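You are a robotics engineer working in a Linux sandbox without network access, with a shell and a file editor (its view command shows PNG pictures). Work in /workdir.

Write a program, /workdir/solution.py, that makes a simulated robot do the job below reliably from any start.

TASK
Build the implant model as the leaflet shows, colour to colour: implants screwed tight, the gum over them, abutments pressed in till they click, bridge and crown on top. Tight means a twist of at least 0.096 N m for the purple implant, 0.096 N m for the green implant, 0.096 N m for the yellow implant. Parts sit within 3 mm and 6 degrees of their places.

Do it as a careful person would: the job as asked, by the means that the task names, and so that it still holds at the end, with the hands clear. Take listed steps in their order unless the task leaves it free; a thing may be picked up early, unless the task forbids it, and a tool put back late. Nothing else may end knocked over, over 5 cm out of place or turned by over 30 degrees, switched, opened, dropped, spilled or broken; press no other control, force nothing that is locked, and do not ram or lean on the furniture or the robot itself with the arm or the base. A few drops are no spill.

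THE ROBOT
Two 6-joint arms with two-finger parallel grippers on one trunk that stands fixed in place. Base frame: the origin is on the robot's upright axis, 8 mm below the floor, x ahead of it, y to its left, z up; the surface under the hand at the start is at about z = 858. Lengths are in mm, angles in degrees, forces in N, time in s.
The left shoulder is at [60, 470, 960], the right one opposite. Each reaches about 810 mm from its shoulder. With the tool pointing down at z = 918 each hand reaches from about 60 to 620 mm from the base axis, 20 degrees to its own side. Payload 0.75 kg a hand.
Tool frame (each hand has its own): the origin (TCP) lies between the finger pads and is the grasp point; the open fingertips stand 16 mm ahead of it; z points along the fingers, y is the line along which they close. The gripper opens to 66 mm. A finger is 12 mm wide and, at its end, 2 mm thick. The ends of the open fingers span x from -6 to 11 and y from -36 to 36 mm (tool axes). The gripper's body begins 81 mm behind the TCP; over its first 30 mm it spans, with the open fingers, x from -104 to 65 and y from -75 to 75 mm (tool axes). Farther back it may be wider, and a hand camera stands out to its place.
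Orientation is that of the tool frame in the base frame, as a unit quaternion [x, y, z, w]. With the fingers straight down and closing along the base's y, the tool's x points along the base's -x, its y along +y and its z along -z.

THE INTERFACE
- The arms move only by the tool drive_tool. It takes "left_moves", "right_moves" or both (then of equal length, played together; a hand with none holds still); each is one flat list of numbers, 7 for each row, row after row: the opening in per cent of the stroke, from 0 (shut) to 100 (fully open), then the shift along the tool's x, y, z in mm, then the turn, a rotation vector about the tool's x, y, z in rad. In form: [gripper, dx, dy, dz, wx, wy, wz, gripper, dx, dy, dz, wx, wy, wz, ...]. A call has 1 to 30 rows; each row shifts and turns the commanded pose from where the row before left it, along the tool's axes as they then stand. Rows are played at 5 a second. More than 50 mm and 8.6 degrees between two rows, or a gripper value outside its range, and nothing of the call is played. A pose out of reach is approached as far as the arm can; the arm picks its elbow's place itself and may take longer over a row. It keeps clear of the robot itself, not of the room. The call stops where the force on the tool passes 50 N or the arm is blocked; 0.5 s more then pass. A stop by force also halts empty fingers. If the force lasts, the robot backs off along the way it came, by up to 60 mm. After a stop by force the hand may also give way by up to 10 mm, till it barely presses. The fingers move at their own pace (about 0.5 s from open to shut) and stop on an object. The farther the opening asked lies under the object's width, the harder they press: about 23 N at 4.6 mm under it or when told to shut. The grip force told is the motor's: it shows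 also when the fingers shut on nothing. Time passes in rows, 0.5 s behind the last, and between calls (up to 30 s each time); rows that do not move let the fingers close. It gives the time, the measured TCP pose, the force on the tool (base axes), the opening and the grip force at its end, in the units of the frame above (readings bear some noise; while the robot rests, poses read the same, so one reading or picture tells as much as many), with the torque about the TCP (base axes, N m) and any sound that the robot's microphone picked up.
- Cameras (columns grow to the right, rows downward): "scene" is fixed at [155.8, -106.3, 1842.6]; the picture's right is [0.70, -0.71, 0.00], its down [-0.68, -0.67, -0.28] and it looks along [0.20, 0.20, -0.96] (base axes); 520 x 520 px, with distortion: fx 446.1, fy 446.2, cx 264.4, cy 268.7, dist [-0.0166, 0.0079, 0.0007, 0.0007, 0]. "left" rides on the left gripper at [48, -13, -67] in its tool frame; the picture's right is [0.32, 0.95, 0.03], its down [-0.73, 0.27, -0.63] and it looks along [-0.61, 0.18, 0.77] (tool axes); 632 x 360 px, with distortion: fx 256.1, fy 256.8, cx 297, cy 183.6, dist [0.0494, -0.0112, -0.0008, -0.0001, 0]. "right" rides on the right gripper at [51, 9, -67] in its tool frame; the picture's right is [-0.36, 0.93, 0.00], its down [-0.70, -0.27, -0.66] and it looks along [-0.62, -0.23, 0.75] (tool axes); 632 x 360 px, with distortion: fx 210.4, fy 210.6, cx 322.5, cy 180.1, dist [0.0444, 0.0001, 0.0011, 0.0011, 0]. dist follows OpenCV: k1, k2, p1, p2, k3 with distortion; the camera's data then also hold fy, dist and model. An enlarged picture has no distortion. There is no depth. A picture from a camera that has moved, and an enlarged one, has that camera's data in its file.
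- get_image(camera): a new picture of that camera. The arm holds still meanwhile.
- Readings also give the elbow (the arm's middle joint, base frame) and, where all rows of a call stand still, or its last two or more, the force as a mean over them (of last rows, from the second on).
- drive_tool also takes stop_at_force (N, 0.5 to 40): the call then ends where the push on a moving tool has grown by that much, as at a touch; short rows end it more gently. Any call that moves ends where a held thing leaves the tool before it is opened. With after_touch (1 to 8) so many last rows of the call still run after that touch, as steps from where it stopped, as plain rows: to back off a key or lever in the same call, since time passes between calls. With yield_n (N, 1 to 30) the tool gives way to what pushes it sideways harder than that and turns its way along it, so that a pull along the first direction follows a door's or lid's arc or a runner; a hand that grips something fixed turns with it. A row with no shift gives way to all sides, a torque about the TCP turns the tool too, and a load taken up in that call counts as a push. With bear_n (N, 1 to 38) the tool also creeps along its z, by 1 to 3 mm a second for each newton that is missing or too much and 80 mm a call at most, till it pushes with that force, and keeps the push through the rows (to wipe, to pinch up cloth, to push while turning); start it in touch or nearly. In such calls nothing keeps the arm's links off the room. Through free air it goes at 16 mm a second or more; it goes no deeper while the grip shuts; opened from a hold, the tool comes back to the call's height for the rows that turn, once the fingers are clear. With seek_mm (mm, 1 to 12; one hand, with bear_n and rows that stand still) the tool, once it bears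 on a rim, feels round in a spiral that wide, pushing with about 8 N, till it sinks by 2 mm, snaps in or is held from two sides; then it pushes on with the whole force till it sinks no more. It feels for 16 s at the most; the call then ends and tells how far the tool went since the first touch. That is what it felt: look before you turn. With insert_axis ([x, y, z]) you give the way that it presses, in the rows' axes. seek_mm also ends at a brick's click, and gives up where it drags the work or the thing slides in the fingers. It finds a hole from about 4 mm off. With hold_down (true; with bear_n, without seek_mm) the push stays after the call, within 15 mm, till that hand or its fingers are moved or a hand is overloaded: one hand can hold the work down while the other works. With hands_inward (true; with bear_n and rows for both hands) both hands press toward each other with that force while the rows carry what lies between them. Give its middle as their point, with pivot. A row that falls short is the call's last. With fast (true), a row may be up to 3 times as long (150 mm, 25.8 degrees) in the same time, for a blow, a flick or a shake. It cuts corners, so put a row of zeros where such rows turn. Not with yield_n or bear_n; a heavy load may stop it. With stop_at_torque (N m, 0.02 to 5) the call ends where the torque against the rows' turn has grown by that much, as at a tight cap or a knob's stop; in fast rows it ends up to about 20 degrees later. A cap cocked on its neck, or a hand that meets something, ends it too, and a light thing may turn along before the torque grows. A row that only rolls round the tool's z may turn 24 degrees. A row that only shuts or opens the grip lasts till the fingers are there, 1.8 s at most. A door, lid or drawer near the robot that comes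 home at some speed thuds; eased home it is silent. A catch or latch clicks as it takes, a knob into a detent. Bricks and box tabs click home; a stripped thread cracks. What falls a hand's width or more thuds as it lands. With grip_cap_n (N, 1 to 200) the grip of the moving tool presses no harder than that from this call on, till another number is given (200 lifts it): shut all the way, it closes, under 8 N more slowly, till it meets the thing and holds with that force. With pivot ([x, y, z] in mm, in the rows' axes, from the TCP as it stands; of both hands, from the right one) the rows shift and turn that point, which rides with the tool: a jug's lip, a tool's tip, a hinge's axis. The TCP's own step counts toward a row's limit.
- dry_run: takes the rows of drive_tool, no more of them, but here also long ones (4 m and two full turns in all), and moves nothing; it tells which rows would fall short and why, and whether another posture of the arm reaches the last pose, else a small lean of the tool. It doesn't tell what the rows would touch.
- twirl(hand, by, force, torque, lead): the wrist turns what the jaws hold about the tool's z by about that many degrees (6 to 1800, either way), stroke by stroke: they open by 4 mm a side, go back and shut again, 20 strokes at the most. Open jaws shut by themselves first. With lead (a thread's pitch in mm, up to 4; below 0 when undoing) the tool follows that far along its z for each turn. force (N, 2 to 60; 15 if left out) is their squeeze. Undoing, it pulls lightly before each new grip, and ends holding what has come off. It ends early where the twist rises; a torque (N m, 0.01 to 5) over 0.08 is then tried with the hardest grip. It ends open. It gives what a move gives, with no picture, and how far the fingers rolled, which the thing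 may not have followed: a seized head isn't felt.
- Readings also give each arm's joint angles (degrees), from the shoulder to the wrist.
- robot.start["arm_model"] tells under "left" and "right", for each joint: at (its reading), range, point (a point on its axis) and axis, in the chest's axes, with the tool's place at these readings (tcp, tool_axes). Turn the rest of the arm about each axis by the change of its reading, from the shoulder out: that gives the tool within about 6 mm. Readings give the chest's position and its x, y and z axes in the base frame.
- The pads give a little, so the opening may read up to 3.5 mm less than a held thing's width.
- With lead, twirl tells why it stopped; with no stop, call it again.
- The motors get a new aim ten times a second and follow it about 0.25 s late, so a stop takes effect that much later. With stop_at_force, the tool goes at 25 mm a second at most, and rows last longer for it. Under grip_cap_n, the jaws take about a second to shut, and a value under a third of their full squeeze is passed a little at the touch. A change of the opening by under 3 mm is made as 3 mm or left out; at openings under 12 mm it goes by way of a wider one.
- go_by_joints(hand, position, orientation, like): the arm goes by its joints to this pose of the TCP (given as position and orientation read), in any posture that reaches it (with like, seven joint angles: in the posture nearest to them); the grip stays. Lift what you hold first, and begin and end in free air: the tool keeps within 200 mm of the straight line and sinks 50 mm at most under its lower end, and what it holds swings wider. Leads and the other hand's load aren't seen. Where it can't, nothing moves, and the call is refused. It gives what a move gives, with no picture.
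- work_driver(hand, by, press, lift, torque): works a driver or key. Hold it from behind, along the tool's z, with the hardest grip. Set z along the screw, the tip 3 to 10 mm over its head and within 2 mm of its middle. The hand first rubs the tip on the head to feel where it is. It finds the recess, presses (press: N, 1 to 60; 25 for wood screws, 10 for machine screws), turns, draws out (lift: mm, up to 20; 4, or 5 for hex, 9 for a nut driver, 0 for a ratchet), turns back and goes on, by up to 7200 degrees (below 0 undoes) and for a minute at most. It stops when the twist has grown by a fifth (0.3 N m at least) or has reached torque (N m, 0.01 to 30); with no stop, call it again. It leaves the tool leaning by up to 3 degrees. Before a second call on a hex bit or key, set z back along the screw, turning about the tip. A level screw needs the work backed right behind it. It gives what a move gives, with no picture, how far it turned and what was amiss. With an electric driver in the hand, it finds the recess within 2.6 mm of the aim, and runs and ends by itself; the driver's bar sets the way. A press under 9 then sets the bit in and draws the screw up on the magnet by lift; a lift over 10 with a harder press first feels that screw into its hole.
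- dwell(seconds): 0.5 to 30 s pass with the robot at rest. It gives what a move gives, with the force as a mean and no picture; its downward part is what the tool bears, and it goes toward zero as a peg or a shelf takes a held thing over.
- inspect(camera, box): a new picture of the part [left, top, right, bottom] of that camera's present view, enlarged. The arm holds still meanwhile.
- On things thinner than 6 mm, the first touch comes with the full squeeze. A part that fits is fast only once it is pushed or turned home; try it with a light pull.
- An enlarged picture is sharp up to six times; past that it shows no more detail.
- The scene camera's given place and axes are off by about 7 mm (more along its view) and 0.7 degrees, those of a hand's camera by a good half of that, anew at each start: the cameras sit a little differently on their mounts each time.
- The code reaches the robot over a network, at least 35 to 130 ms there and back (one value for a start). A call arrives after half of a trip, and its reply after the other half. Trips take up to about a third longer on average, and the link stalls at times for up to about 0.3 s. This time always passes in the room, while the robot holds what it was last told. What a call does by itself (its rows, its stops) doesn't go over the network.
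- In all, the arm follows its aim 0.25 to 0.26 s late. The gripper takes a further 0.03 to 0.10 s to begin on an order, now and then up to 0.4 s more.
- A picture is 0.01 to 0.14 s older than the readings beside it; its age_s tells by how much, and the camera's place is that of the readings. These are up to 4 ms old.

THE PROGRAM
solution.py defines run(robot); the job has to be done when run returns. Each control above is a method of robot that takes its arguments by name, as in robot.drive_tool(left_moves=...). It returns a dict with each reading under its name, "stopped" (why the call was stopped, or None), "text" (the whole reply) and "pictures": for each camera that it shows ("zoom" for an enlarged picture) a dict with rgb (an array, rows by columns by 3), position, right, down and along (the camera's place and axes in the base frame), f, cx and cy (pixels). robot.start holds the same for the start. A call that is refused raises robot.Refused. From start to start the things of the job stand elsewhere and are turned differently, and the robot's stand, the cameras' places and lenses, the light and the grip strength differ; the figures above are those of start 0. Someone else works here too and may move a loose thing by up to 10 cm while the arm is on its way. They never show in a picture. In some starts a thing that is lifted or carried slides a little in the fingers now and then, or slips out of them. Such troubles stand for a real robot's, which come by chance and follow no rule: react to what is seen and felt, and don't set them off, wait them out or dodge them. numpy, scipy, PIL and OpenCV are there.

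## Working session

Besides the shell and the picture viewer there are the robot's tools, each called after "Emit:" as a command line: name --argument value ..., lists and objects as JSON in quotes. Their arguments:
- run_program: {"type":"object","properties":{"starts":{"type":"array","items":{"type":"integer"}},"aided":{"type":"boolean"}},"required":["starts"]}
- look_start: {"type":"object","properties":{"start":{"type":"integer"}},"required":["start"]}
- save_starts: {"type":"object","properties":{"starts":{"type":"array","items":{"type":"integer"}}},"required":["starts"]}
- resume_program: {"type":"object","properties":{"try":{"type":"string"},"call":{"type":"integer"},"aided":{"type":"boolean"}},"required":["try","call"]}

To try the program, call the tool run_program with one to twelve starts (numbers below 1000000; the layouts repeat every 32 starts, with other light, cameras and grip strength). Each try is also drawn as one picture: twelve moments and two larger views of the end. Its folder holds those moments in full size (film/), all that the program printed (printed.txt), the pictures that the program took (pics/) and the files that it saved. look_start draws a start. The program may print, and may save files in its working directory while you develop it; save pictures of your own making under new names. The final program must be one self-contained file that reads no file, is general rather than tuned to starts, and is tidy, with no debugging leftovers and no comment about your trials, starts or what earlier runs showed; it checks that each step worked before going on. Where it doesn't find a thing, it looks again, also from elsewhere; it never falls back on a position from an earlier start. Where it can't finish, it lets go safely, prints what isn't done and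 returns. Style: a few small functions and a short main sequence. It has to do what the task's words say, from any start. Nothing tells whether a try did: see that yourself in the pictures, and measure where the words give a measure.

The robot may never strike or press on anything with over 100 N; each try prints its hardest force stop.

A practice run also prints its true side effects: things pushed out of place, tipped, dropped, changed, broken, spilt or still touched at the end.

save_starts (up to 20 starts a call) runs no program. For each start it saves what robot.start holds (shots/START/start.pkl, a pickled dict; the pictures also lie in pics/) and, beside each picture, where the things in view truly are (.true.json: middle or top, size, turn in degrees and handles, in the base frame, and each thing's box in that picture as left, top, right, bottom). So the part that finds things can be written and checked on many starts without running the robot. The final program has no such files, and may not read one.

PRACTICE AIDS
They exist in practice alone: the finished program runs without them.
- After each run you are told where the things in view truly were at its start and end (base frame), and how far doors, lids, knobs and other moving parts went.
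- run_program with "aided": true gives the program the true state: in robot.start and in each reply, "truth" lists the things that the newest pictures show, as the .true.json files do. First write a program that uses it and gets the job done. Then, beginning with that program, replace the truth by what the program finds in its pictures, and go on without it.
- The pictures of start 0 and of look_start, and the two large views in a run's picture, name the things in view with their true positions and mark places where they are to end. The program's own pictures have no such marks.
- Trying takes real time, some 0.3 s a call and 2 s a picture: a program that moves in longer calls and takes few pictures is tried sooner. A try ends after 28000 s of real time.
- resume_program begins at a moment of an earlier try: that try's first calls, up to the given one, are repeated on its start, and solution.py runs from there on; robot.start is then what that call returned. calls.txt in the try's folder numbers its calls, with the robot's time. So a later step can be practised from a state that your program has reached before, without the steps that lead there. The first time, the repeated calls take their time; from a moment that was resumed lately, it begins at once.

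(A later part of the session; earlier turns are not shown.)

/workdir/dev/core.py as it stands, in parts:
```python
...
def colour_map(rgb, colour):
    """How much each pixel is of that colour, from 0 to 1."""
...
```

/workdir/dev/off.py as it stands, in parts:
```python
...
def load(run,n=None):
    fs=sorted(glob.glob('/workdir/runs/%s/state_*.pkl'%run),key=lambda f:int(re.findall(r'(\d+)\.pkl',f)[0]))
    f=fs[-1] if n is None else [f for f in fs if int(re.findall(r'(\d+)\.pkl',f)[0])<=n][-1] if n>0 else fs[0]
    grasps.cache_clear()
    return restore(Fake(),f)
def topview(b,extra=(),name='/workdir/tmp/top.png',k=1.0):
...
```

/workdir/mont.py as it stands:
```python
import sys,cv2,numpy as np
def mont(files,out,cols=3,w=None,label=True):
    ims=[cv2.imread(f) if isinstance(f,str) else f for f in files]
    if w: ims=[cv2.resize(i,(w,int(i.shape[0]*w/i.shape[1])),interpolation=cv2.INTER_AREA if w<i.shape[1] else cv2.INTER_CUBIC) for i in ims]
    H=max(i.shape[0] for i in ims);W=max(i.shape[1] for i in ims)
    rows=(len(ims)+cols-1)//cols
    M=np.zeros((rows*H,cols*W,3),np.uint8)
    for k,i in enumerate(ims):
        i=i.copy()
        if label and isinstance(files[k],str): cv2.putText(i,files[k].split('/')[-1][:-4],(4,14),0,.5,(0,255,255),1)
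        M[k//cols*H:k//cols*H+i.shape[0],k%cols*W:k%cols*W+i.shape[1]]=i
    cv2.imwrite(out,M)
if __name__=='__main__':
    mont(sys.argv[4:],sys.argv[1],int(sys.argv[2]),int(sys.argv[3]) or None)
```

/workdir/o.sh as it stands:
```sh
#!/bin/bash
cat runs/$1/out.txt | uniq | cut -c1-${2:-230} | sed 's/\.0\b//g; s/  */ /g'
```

```bash
cd /workdir && ./o.sh 025_start9 170 | head -30; python mont.py tmp/m.png 4 380 $(ls runs/025_start9/pics/*zoom.png | sed -n '4,11p')
```

```text
 [83] plan [372.8 88.2 854.3] t78.9/-20 h-9.4 (<-14.1 left [379. 75. 863.] t34 o29 w13> <-3.4 left [558. 210. 863.] t34 o27 w13>) stage 2.2s
 84 tool [378.6 76.8 886.4] t146.3/-20 h-20.1 lag [ 0.2 0. -0.1 -0.1 -0.3 0.8] w 29.1 F [0.2, -1.2, 3.8] [0.23, 0.09, 0.23] 
 T ([476, 99, 865], 0, -101) ([387, 83, 857], 79, 112)
 [86] plan [373.1 88.6 853.3] t79.4/-20 h-17.2 (<-16 left [380. 75. 862.] t33 o29 w13> <-4.1 left [549. 217. 863.] t34 o27 w13>) stage 2.3s
 87 tool [381.5 71.3 886.4] t144.8/-22 h-19.7 lag [ 0. -0.1 -0.3 0.2 -0.2 -0.3] w 29.1 F [-2, 2.1, 3.7] [0.26, 0.1, 0.21] 
 T ([476, 99, 865], 0, -101) ([387, 83, 857], 79, 112)
 89 tool [382.1 71.5 881.2] t145.1/-21 h-21 lag [ 0. 1.8 -0.1 -0.4 -0. -0.5] w 29.1 F [-7.7, 11.1, 14.5] [-0.05, -0.29, -0.13] 
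 T ([476, 99, 865], 0, -101) ([387, 83, 857], 79, 112)
 91 tool [382.4 72. 881. ] t145.1/-21 h-20.4 lag [-0. 2. -0.2 -0.6 0.3 -0.4] w 29.1 F [-7, 10.2, 16.9] [-0.16, -0.22, -0.09] 
 T ([476, 99, 865], 0, -101) ([388, 83, 857], 79, 108)
 93 tool [382.7 71.8 881. ] t145.3/-21 h-20.4 lag [ 0. 2.2 0. -0.7 0.1 -0.7] w 29.1 F [-8, 10.6, 17.7] [-0.05, -0.41, -0.17] 
 T ([476, 99, 865], 0, -101) ([388, 83, 857], 79, 107)
 95 tool [383. 71.5 880.9] t145.3/-21 h-20.3 lag [-0. 2.5 -0.1 -1.1 0.3 -0.2] w 29.4 F [-8.2, 12.5, 20.8] [0.06, -0.33, -0.11] 
 T ([476, 99, 865], 0, -101) ([388, 83, 857], 79, 107)
 97 tool [383.4 70.7 881. ] t145.6/-21 h-20.4 lag [-0. 2.6 0.2 -0.9 0.1 -0.5] w 29.4 F [-7.5, 12, 20.5] [0, -0.47, -0.17] 
 T ([476, 99, 865], 0, -101) ([388, 82, 857], 79, 108)
 99 tool [383.6 70.8 881. ] t145.9/-20 h-19.9 lag [-0. 2.6 0.1 -1.4 0.2 -0. ] w 29.1 F [-5.2, 11.2, 20.7] [-0.04, -0.45, -0.18] 
 T ([476, 99, 865], 0, -101) ([389, 82, 857], 79, 107)
 101 tool [378.7 71.9 863.4] t148/-19 h-19.9 lag [ 0.2 0.8 0.2 0. 0.1 -0.4] w 0 F [-3.9, 0.6, 13.4] [0.03, 0, 0.1] 
 T ([476, 100, 865], 0, -102) ([392, 81, 858], 79, -114)
 103 tool [382.2 79.3 863.9] t148.5/-17 h-19.4 lag [-0.5 1. 0. 0.3 -1. -0.8] w 26.6 F [-7.8, 12.6, 18.1] [-0.42, 0.03, -0.36] 
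 T ([483, 110, 865], 0, -111) ([405, 103, 857], 79, -155)
 105 tool [384.6 74.1 903.7] t145.3/-21 h-16.6 lag [-0. -2.4 -0.3 0.1 -0. -0.2] w 29.1 F [6.1, -9.4, -3.8] [0.19, 0.08, 0.12] 
 T ([483, 110, 865], 0, -111) ([405, 103, 857], 79, -155)
Stopped: end. Not done: yellow implant, purple implant, green implant, gum, yellow abutment, purple abutment, green abutment, bridge, crown.
 107 tool [ 83.2 173.5 1081.4] t178.7/-133 h95.4 lag [-0.3 -1.5 -0.1 -0.1 0.2 -0.3] w 29.1 F [2, -8.9, -0.5] [-0.29, -0.11, -0.03] 
 T ([483, 110, 865], 0, -111) ([405, 103, 857], 79, -155)
 V gum [235.9 -8.1 -54.5] 0 93
 V bridge [-398. 5. -71.3] 0 -108
 V crown [-171.4 28.3 -71.3] 0 -116
```

View /workdir/tmp/m.png

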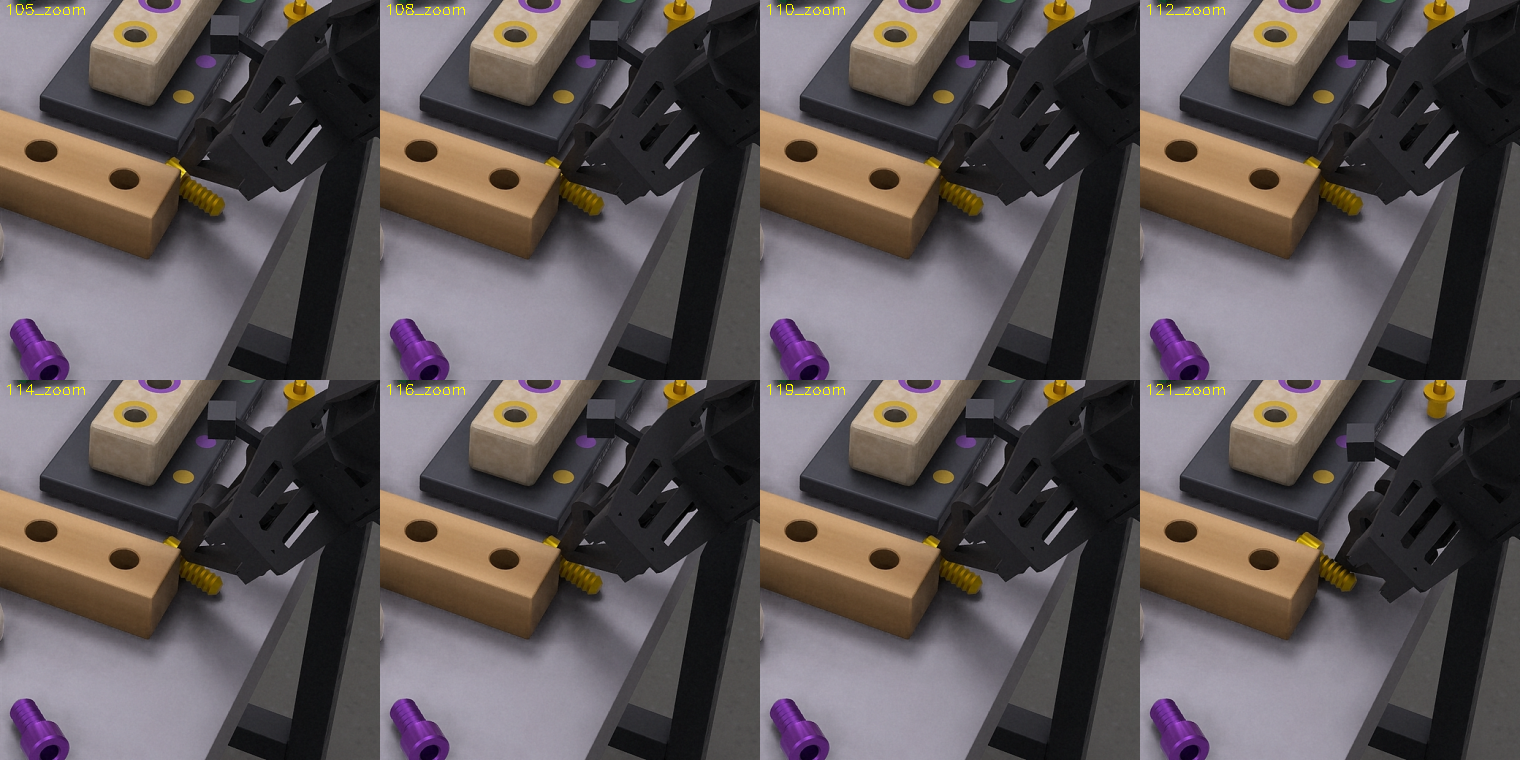

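```bash
cd /workdir && for s in 2 6 13; do echo == $s; ./o.sh 024_start$s 150 | grep -e 'False' -e '<[0-9]* drive' -e ' tw' -e sits -e set_down| grep -v stays | cut -c1-130; done; grep -h '= \(crown\|bridge\|gum\) ' runs/02[24]*/out.txt | grep -o 'true.*' | awk '{print $(NF-1)}' | sort | uniq -c
```

```text
== 2
 tw 6 8 5 6 3 8 6 4 4 6 8 7 7 7 11 14 24 13 17 25 23 24 24 18 46 level -30
 tw 12 7 6 1 6 6 5 2 9 7 7 4 7 4 9 8 9 8 14 18 20 21 24 30 51 level -30
 tw 4 9 9 2 7 3 4 4 6 2 2 2 5 6 12 14 20 15 16 24 22 20 19 21 50 level -30
 [493 790s] sits(right gum) -> True
 sits [ 1.2 0.6 -0.2] t0.3/96 h-0.1
 <523 drive_tool> heard: snap
 [568 929s] set_down(purple abutment <-4.2 left [339. 183. 880.] t5 o34 w20>)
 [594 971s] glimpse(left jaw) -> False
 [607 989s] press(left purple abutment) -> False
 [612 993s] glimpse(left jaw) -> False
 [624 1009s] press(left purple abutment) -> False
 [629 1013s] glimpse(left jaw) -> False
 [647 1037s] press(left purple abutment) -> False
 [652 1041s] glimpse(left jaw) -> False
 <663 drive_tool> heard: snap
 [683 1088s] glimpse(right jaw) -> False
 <692 drive_tool> heard: snap
 [739 1168s] sits(left bridge) -> True
 sits [-0.3 -0.4 14.5] t1/-76 h-0
 [782 1228s] sits(left crown) -> True
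 sits [-0.3 -0.6 16.6] t1.6/62 h179.7
== 6
[69 91s] search(crown scene ()) -> False
 [80 91s] search(crown scene ()) -> False
 tw 10 5 2 7 6 4 4 6 1 7 7 7 5 2 10 11 25 22 23 20 27 26 24 26 47 level -29.48333333333334
 [183 275s] search(crown scene ()) -> False
 tw 3 6 8 3 6 5 4 1 4 8 12 8 8 8 19 19 16 17 29 22 24 21 23 20 57 level -29.516666666666673
 [297 461s] search(crown scene ()) -> False
 [305 477s] set_down(green implant <-0 right [ 526. -187. 863.] t7 o38 w24>)
 [315 504s] search(crown scene ()) -> False
 tw 2 7 9 6 5 7 7 1 13 6 5 8 3 11 6 7 2 4 17 12 20 16 29 25 55 level -29.594444444444456
 [413 674s] search(crown scene ()) -> False
 [446 718s] sits(right gum) -> True
 sits [ 3.2 -0.7 0.3] t0.9/-20 h-0
 [450 723s] search(crown scene ()) -> False
 [464 750s] set_down(yellow abutment <-4.4 right [ 513. -368. 864.] t24 o36 w22>)
 [474 768s] search(crown scene ()) -> False
 <503 drive_tool> heard: snap
 [510 826s] search(crown scene ()) -> False
 [523 849s] set_down(purple abutment <-0.1 right [ 554. -198. 863.] t13 o28 w14>)
 [531 860s] search(crown scene ()) -> False
 <569 drive_tool> heard: snap
 [576 924s] search(crown scene ()) -> False
 [586 945s] set_down(green abutment <-3 right [ 558. -192. 864.] t2 o36 w22>)
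 [595 960s] search(crown scene ()) -> False
 <633 drive_tool> heard: snap
 [640 1031s] search(crown scene ()) -> False
 [649 1048s] check_hold(left) -> False
 [657 1057s] search(crown scene ()) -> False
 [665 1074s] check_hold(left) -> False
 [672 1083s] search(crown scene ()) -> False
 [690 1121s] check_hold(left) -> False
 insert -> False
 [690 1121s] set_down(bridge <-5.1 left [504. 151. 867.] t50 o51 w37>)
 [710 1157s] set_down(bridge <-0 left [493. 235. 867.] t10 o51 w37>)
 [726 1188s] check_hold(left) -> False
 [741 1212s] check_hold(left) -> False
 [757 1237s] check_hold(left) -> False
 [765 1246s] search(crown scene ()) -> False
 [795 1296s] press(left bridge) -> False
 <797 drive_tool> heard: pop, pop
 [821 1326s] sits(left bridge) -> True
 sits [-0.9 1.7 17. ] t0.6/23 h0.9
 [838 1350s] check_hold(left) -> False
 [855 1376s] check_hold(left) -> False
 [863 1385s] search(crown scene ()) -> False
 [875 1405s] check_hold(left) -> False
 [916 1459s] sits(left crown) -> True
 sits [-0.1 0.6 17.3] t1.9/120 h-177.4
== 13
[67 95s] search(second lamp scene ()) -> False
 tw 9 5 7 7 7 9 8 8 5 9 10 8 8 7 6 5 9 8 11 15 18 24 19 25 39 level -29.66666666666668
 tw 1 1 2 -3 1 2 2 5 3 5 10 5 2 2 7 2 -1 4 6 5 14 18 18 16 35 level -30
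 tw 3 5 4 6 7 13 11 4 3 6 6 9 6 6 11 22 22 21 22 23 24 22 21 28 34 level -29.41111111111112
 <451 drive_tool> stopped in row 6 (right hand): the held thing left the tool; the commanded pose is now the measured one stopped 
 [453 706s] check_hold(right) -> False
 [471 730s] glimpse(right jaw) -> False
 [484 747s] sits(right gum) -> True
 sits [ 0.6 -0.1 1. ] t0.6/-22 h-0.2
 [497 770s] set_down(yellow abutment <-3.4 right [ 422. -260. 873.] t32 o34 w20>)
 <531 drive_tool> heard: snap
 [553 858s] set_down(purple abutment <-0.1 right [ 499. -114. 871.] t13 o27 w13>)
 <589 drive_tool> heard: snap
 [607 958s] set_down(green abutment <-0.1 left [559. 218. 871.] t13 o27 w13>)
 <643 drive_tool> heard: snap
 [672 1063s] sits(right bridge) -> True
 sits [ 0.2 0.1 14.9] t0.5/-79 h179.7
 [704 1109s] sits(left crown) -> True
 sits [-0.7 -0.2 15.9] t0.8/26 h-179.9
     72 0
```

```bash
cd /workdir && ./o.sh 024_start2 210 | sed -n '/insert(purple abut/,/mount(green abut/p' | grep -v -e glimpse -e 'press(' ; ./o.sh 024_start6 210 | sed -n '/\[765 /,/mount(crown/p' | grep -v -e stays -e SNAP; ./o.sh 024_start13 210 | sed -n '/mount(gum/,/sits/p' | grep -v -e stays -e SNAP; cd runs/024_start6/fits; ls | grep -e crown -e bridge | tail -50 | tr '\n' ' '
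```

```text
 [591 965s] insert(purple abutment <-5.1 left [380. -27. 937.] t67 o21 w13>)
 [593] grasp [-15.5 -0.4 18.4] t114/2 h29.2 11.5
 pressed 607 tool [381.8 -26.9 945.2] t114.2/-10 h-8.7 lag [-0.1 1.9 1.4 -1.3 -1.2 -1. ] w 11.5 F [-6.1, 9.1, 22.5] [0.13, -0.37, 0.42] [-0.3 1.6 11.8] t0.7/9 h79.1
 [611] grasp [-15.5 -0.3 17.1] t111/1 h32.4 11.5
 pressed 624 tool [383.5 -28.4 944.7] t110.5/-10 h-8.7 lag [-0.3 1.9 1.4 -1.5 -1.2 -0.7] w 11.5 F [0.7, -6.8, 22.4] [0.16, -0.28, 0.51] [ 0.8 3.4 12.5] t0.7/-43 h79
 [628] grasp [-15.3 -0.2 15.3] t106.7/1 h38.4 11.5
 pressed 647 tool [382.7 -27.3 941.8] t106.1/-9 h-8.6 lag [-0. 1.7 1.3 -1. -1.7 -0.7] w 11.5 F [1.2, -6.8, 13.6] [0.14, 0.42, 0.41] [-0.7 2.5 11.1] t1/-41 h79.9
 [651] grasp [-15.4 -0.2 14.6] t105.1/1 h41.3 11.5
 <663 drive_tool> heard: snap
 pressed 663 tool [380.8 -26.3 934.8] t106.2/-11 h-8.3 lag [-0.1 1.5 1.6 -0.9 -2. -0.7] w 11.5 F [-6.2, 6.4, 21.9] [0.12, -0.7, 0.41] [-0.1 -0.5 4.3] t1/80 h78.4
 insert -> True
[666 1061s] mount(green abutment)
 [765 1246s] search(crown scene ()) -> False
 = bridge [488.9 240.9 840.8] t2.4/66 h31 | err [ -4. -0.4 -11.4] true [500, 237, 859] 0 -150
 [765] plan [488.9 240.9 840.8] t2.4/66 h31 (<-4.1 left [448. 217. 859.] t48 o51 w37> <-5.5 left [434. -98. 935.] t50 o45 w37>) GOAL 2.3s
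 [767] plan [490. 240.9 841.4] t2.3/68 h30.7 (<-4.1 left [449. 217. 860.] t48 o51 w37> <-5.5 left [434. -98. 935.] t50 o45 w37>) GOAL 0.9s
 [772] grasp [18.8 0.2 48. ] t132.3/2 h0.1 36.5
 [772 1260s] insert(bridge <-5.5 left [434. -98. 935.] t50 o45 w37>)
 [775] grasp [18.5 0.1 48.1] t132.2/2 h0.2 36.5
 [795 1296s] press(left bridge) -> False
 pressed 795 tool [435.2 -97.8 948.1] t130.2/-100 h-97.3 lag [-0.4 2.9 -0.6 2.3 2.5 -1.5] w 36.5 F [-7.2, 3.3, 12.4] [-0.71, -0.51, 0.51] [-0.7 1.1 29.7] t1.8/169 h0.3
 <797 drive_tool> heard: pop, pop
 [799] grasp [18.3 -0. 48.2] t131.8/3 h0.3 36.5
 [817 1322s] press(left bridge) -> True
 pressed 817 tool [434.9 -97.7 935.6] t131.1/-101 h-95.9 lag [-0.2 1.1 -1.5 1.1 2.2 -1.3] w 36.5 F [15.6, -20.2, 8.7] [-0.09, -0.27, 0.04] [-1.4 1.2 16.9] t1.2/113 h0.6
 [821 1326s] sits(left bridge) -> True
 sits [-0.9 1.7 17. ] t0.6/23 h0.9
 insert -> True
[821 1326s] mount(crown)
[440 688s] mount(gum)
 = gum [ 388.7 -257.5 854.7] t0.3/84 h-26.5 | err [0.4 0.3 1.2] true [392, -259, 861] 0 -27
 [444] plan [ 388.7 -257.5 854.7] t0.3/84 h-26.5 (<-0.1 right [ 406. -266. 871.] t10 o58 w44> <-2.8 right [430. -20. 924.] t10 o52 w44>) GOAL 0.5s
 [446] plan [ 389.5 -259.3 853.5] t0.3/107 h-26.5 (<-0.2 right [ 406. -268. 870.] t10 o58 w44> <-2.8 right [430. -20. 924.] t10 o52 w44>) GOAL 0.5s
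 <451 drive_tool> stopped in row 6 (right hand): the held thing left the tool; the commanded pose is now the measured one stopped in row 6 (right hand): the held thing left the tool; the commanded pose is now
 [453 706s] check_hold(right) -> False
 [453] grasp [15.7 0.1 20.3] t170/-3 h-179.8 0
 = gum [ 379.3 -277.4 854.7] t0.3/84 h-26.6 | err [1. 0.4 1.1] true [382, -279, 861] 0 -27
 [461] plan [ 379.3 -277.4 854.7] t0.3/84 h-26.6 (<-0.1 right [ 396. -286. 871.] t10 o58 w44> <-2.8 right [430. -20. 924.] t10 o52 w44>) GOAL 0.5s
 [463] plan [ 380.3 -279.2 853.4] t0.3/124 h-26.4 (<-0.3 right [ 397. -287. 870.] t10 o58 w44> <-2.8 right [430. -20. 924.] t10 o52 w44>) GOAL 0.5s
 [468] grasp [15.4 -0.2 20.4] t169.6/-5 h-179.5 44.2
 [468 726s] insert(gum <-2.8 right [430. -20. 924.] t10 o52 w44>)
 [470] grasp [15.5 0. 19.3] t170.7/-6 h-179.4 44.2
 [471 730s] glimpse(right jaw) -> False
 [480 743s] press(right gum) -> True
 pressed 480 tool [429.4 -20.6 924. ] t171.5/90 h79.3 lag [ 0. -0.1 -0.1 0.1 0. 0.1] w 44.2 F [-16.1, -17.1, -1] [0.28, -0.27, 0] [ 0.6 -0.5 0.9] t1/139 h-0.1
 [484 747s] sits(right gum) -> True
0069_bridge.jpg 0080_crown.jpg 0474_crown.jpg 0595_crown.jpg 0642_bridge.jpg 0649_bridge.jpg 0657_crown.jpg 0659_bridge.jpg 0665_bridge.jpg 0674_bridge.jpg 0677_bridge.jpg 0688_bridge.jpg 0690_bridge.jpg 0699_bridge.jpg 0700_crown.jpg 0702_bridge.jpg 0710_bridge.jpg 0720_bridge.jpg 0726_bridge.jpg 0735_bridge.jpg 0741_bridge.jpg 0750_bridge.jpg 0757_bridge.jpg 0765_crown.jpg 0767_bridge.jpg 0772_bridge.jpg 0775_bridge.jpg 0799_bridge.jpg 0821_bridge.jpg 0827_crown.jpg 0838_crown.jpg 0847_crown.jpg 0855_crown.jpg 0863_crown.jpg 0866_crown.jpg 0868_crown.jpg 0875_crown.jpg 0884_crown.jpg 0893_crown.jpg 0895_crown.jpg 0916_crown.jpg 
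```

```bash
cd /workdir && sed -n 1,30p mont.py; ls runs/024_start2/fits | grep -E '^0(59|60|61)' | tr '\n' ' '; python mont.py tmp/m.png 3 520 runs/024_start6/fits/{0649_bridge,0690_bridge,0838_crown}.jpg runs/024_start2/fits/{0593_purple_abutment,0594_jaw,0596_jaw}.jpg runs/024_start6/fits/{0080_crown,0700_crown,0069_bridge}.jpg
```

```text
import sys,cv2,numpy as np
def mont(files,out,cols=3,w=None,label=True):
    ims=[cv2.imread(f) if isinstance(f,str) else f for f in files]
    if w: ims=[cv2.resize(i,(w,int(i.shape[0]*w/i.shape[1])),interpolation=cv2.INTER_AREA if w<i.shape[1] else cv2.INTER_CUBIC) for i in ims]
    H=max(i.shape[0] for i in ims);W=max(i.shape[1] for i in ims)
    rows=(len(ims)+cols-1)//cols
    M=np.zeros((rows*H,cols*W,3),np.uint8)
    for k,i in enumerate(ims):
        i=i.copy()
        if label and isinstance(files[k],str): cv2.putText(i,files[k].split('/')[-1][:-4],(4,14),0,.5,(0,255,255),1)
        M[k//cols*H:k//cols*H+i.shape[0],k%cols*W:k%cols*W+i.shape[1]]=i
    cv2.imwrite(out,M)
if __name__=='__main__':
    mont(sys.argv[4:],sys.argv[1],int(sys.argv[2]),int(sys.argv[3]) or None)
0591_purple_abutment.jpg 0593_purple_abutment.jpg 0594_jaw.jpg 0596_jaw.jpg 0611_purple_abutment.jpg 0612_jaw.jpg 0614_jaw.jpg 
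```

View /workdir/tmp/m.png

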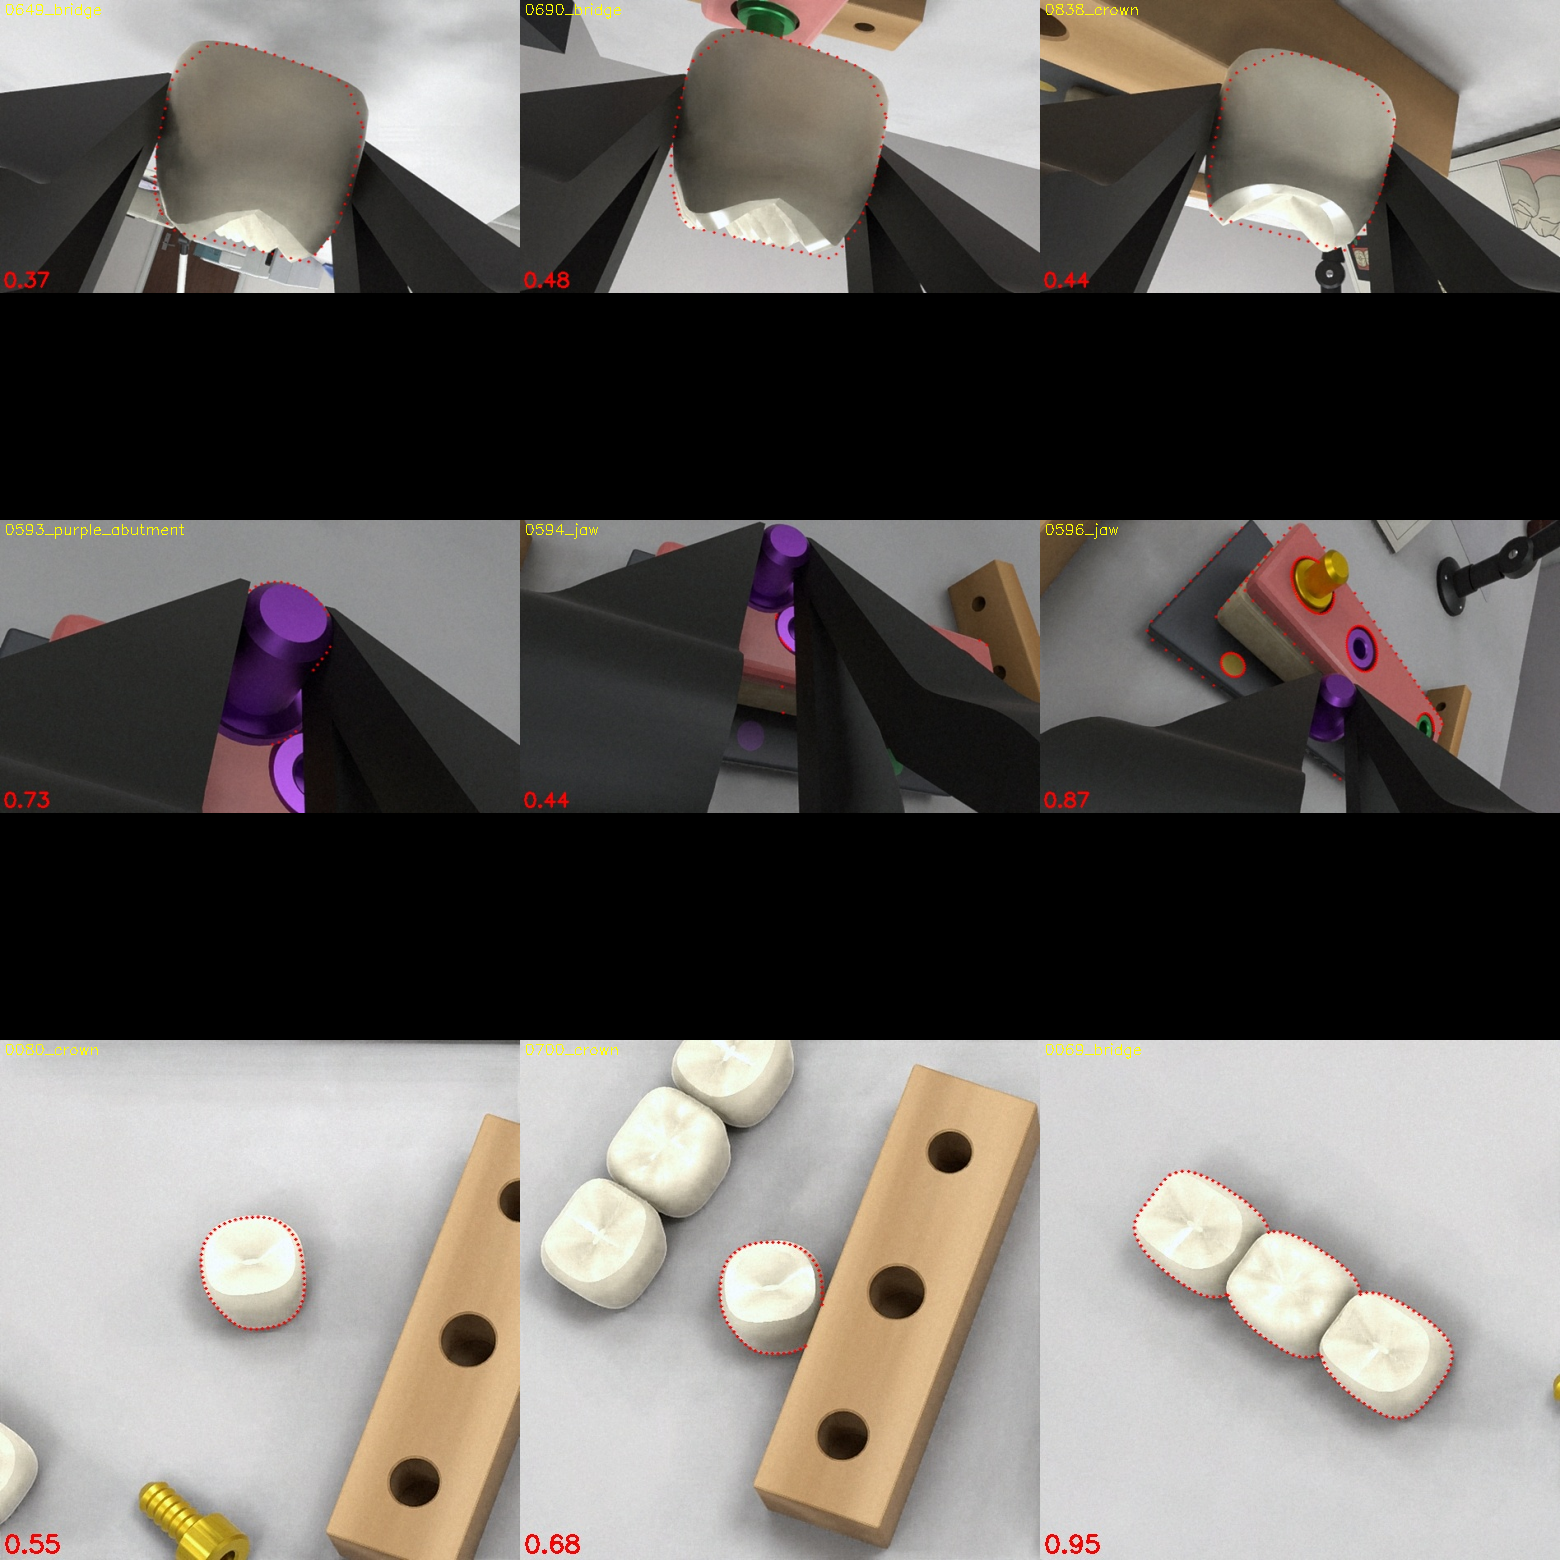

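```bash
cd /workdir && cp -r src tmp/src_024
cd dev && python - <<'EOF'
from off import *
import json
# yellow response on wood in the scene overviews
for s in (1,2,3,4,5,6,7,8,9,11,12,13):
    out=[]
    for f in sorted(glob.glob(f'../runs/024_start{s}/fits/*stand.jpg'))[:2]+sorted(glob.glob(f'../runs/024_start{s}/fits/00[0-5]*_jaw.jpg'))[2::4]:
        im=cv2.imread(f)[:,:,::-1].astype(np.float32)
        w=cv2.erode(np.uint8(colour_map(im,'wood')>.3),np.ones((15,15)))>0
        y=colour_map(im,'yellow')
        if w.sum()>500: out.append('%.2f/%.2f'%(np.percentile(y[w],80),np.percentile(y[w],99)))
    print(s,*out)
EOF
```

```text
1 0.00/0.07 0.00/0.00 0.00/0.11 0.00/0.10 0.00/0.06 0.00/0.09 0.00/0.05
2 0.14/0.29 0.08/0.18 0.16/0.38 0.17/0.30 0.16/0.40 0.16/0.22 0.13/0.20 0.20/0.29
3 0.06/0.18 0.06/0.14 0.09/0.30 0.12/0.38 0.12/0.22 0.13/0.41 0.07/0.18 0.09/0.33
4 0.02/0.23 0.10/0.31 0.10/0.32 0.11/0.31 0.04/0.16 0.11/0.35 0.09/0.30
5 0.08/0.28 0.08/0.26 0.08/0.15 0.08/0.26 0.11/0.34 0.14/0.27 0.09/0.21 0.14/0.32 0.12/0.31
6 0.02/0.22 0.00/0.13 0.00/0.01 0.04/0.27 0.03/0.30 0.02/0.06 0.05/0.18 0.04/0.20
7 0.05/0.16 0.09/0.23 0.01/0.02 0.05/0.22 0.05/0.21 0.04/0.22 0.09/0.31 0.09/0.15
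8 0.06/0.20 0.00/0.09 0.03/0.29 0.07/0.21 0.07/0.27 0.05/0.24 0.05/0.28
9 0.17/0.34 0.23/0.29 0.23/0.43 0.21/0.41 0.21/0.33 0.20/0.31 0.22/0.44 0.26/0.32
11 0.00/0.07 0.05/0.10 0.00/0.04 0.00/0.07 0.00/0.07 0.02/0.12 0.06/0.10 0.08/0.12 0.05/0.13
12 0.05/0.28 0.00/0.21 0.00/0.24 0.03/0.28 0.07/0.29 0.02/0.29 0.07/0.14 0.09/0.26
13 0.01/0.12 0.06/0.10 0.07/0.22 0.10/0.19 0.07/0.16 0.03/0.10 0.04/0.12 0.07/0.23
```

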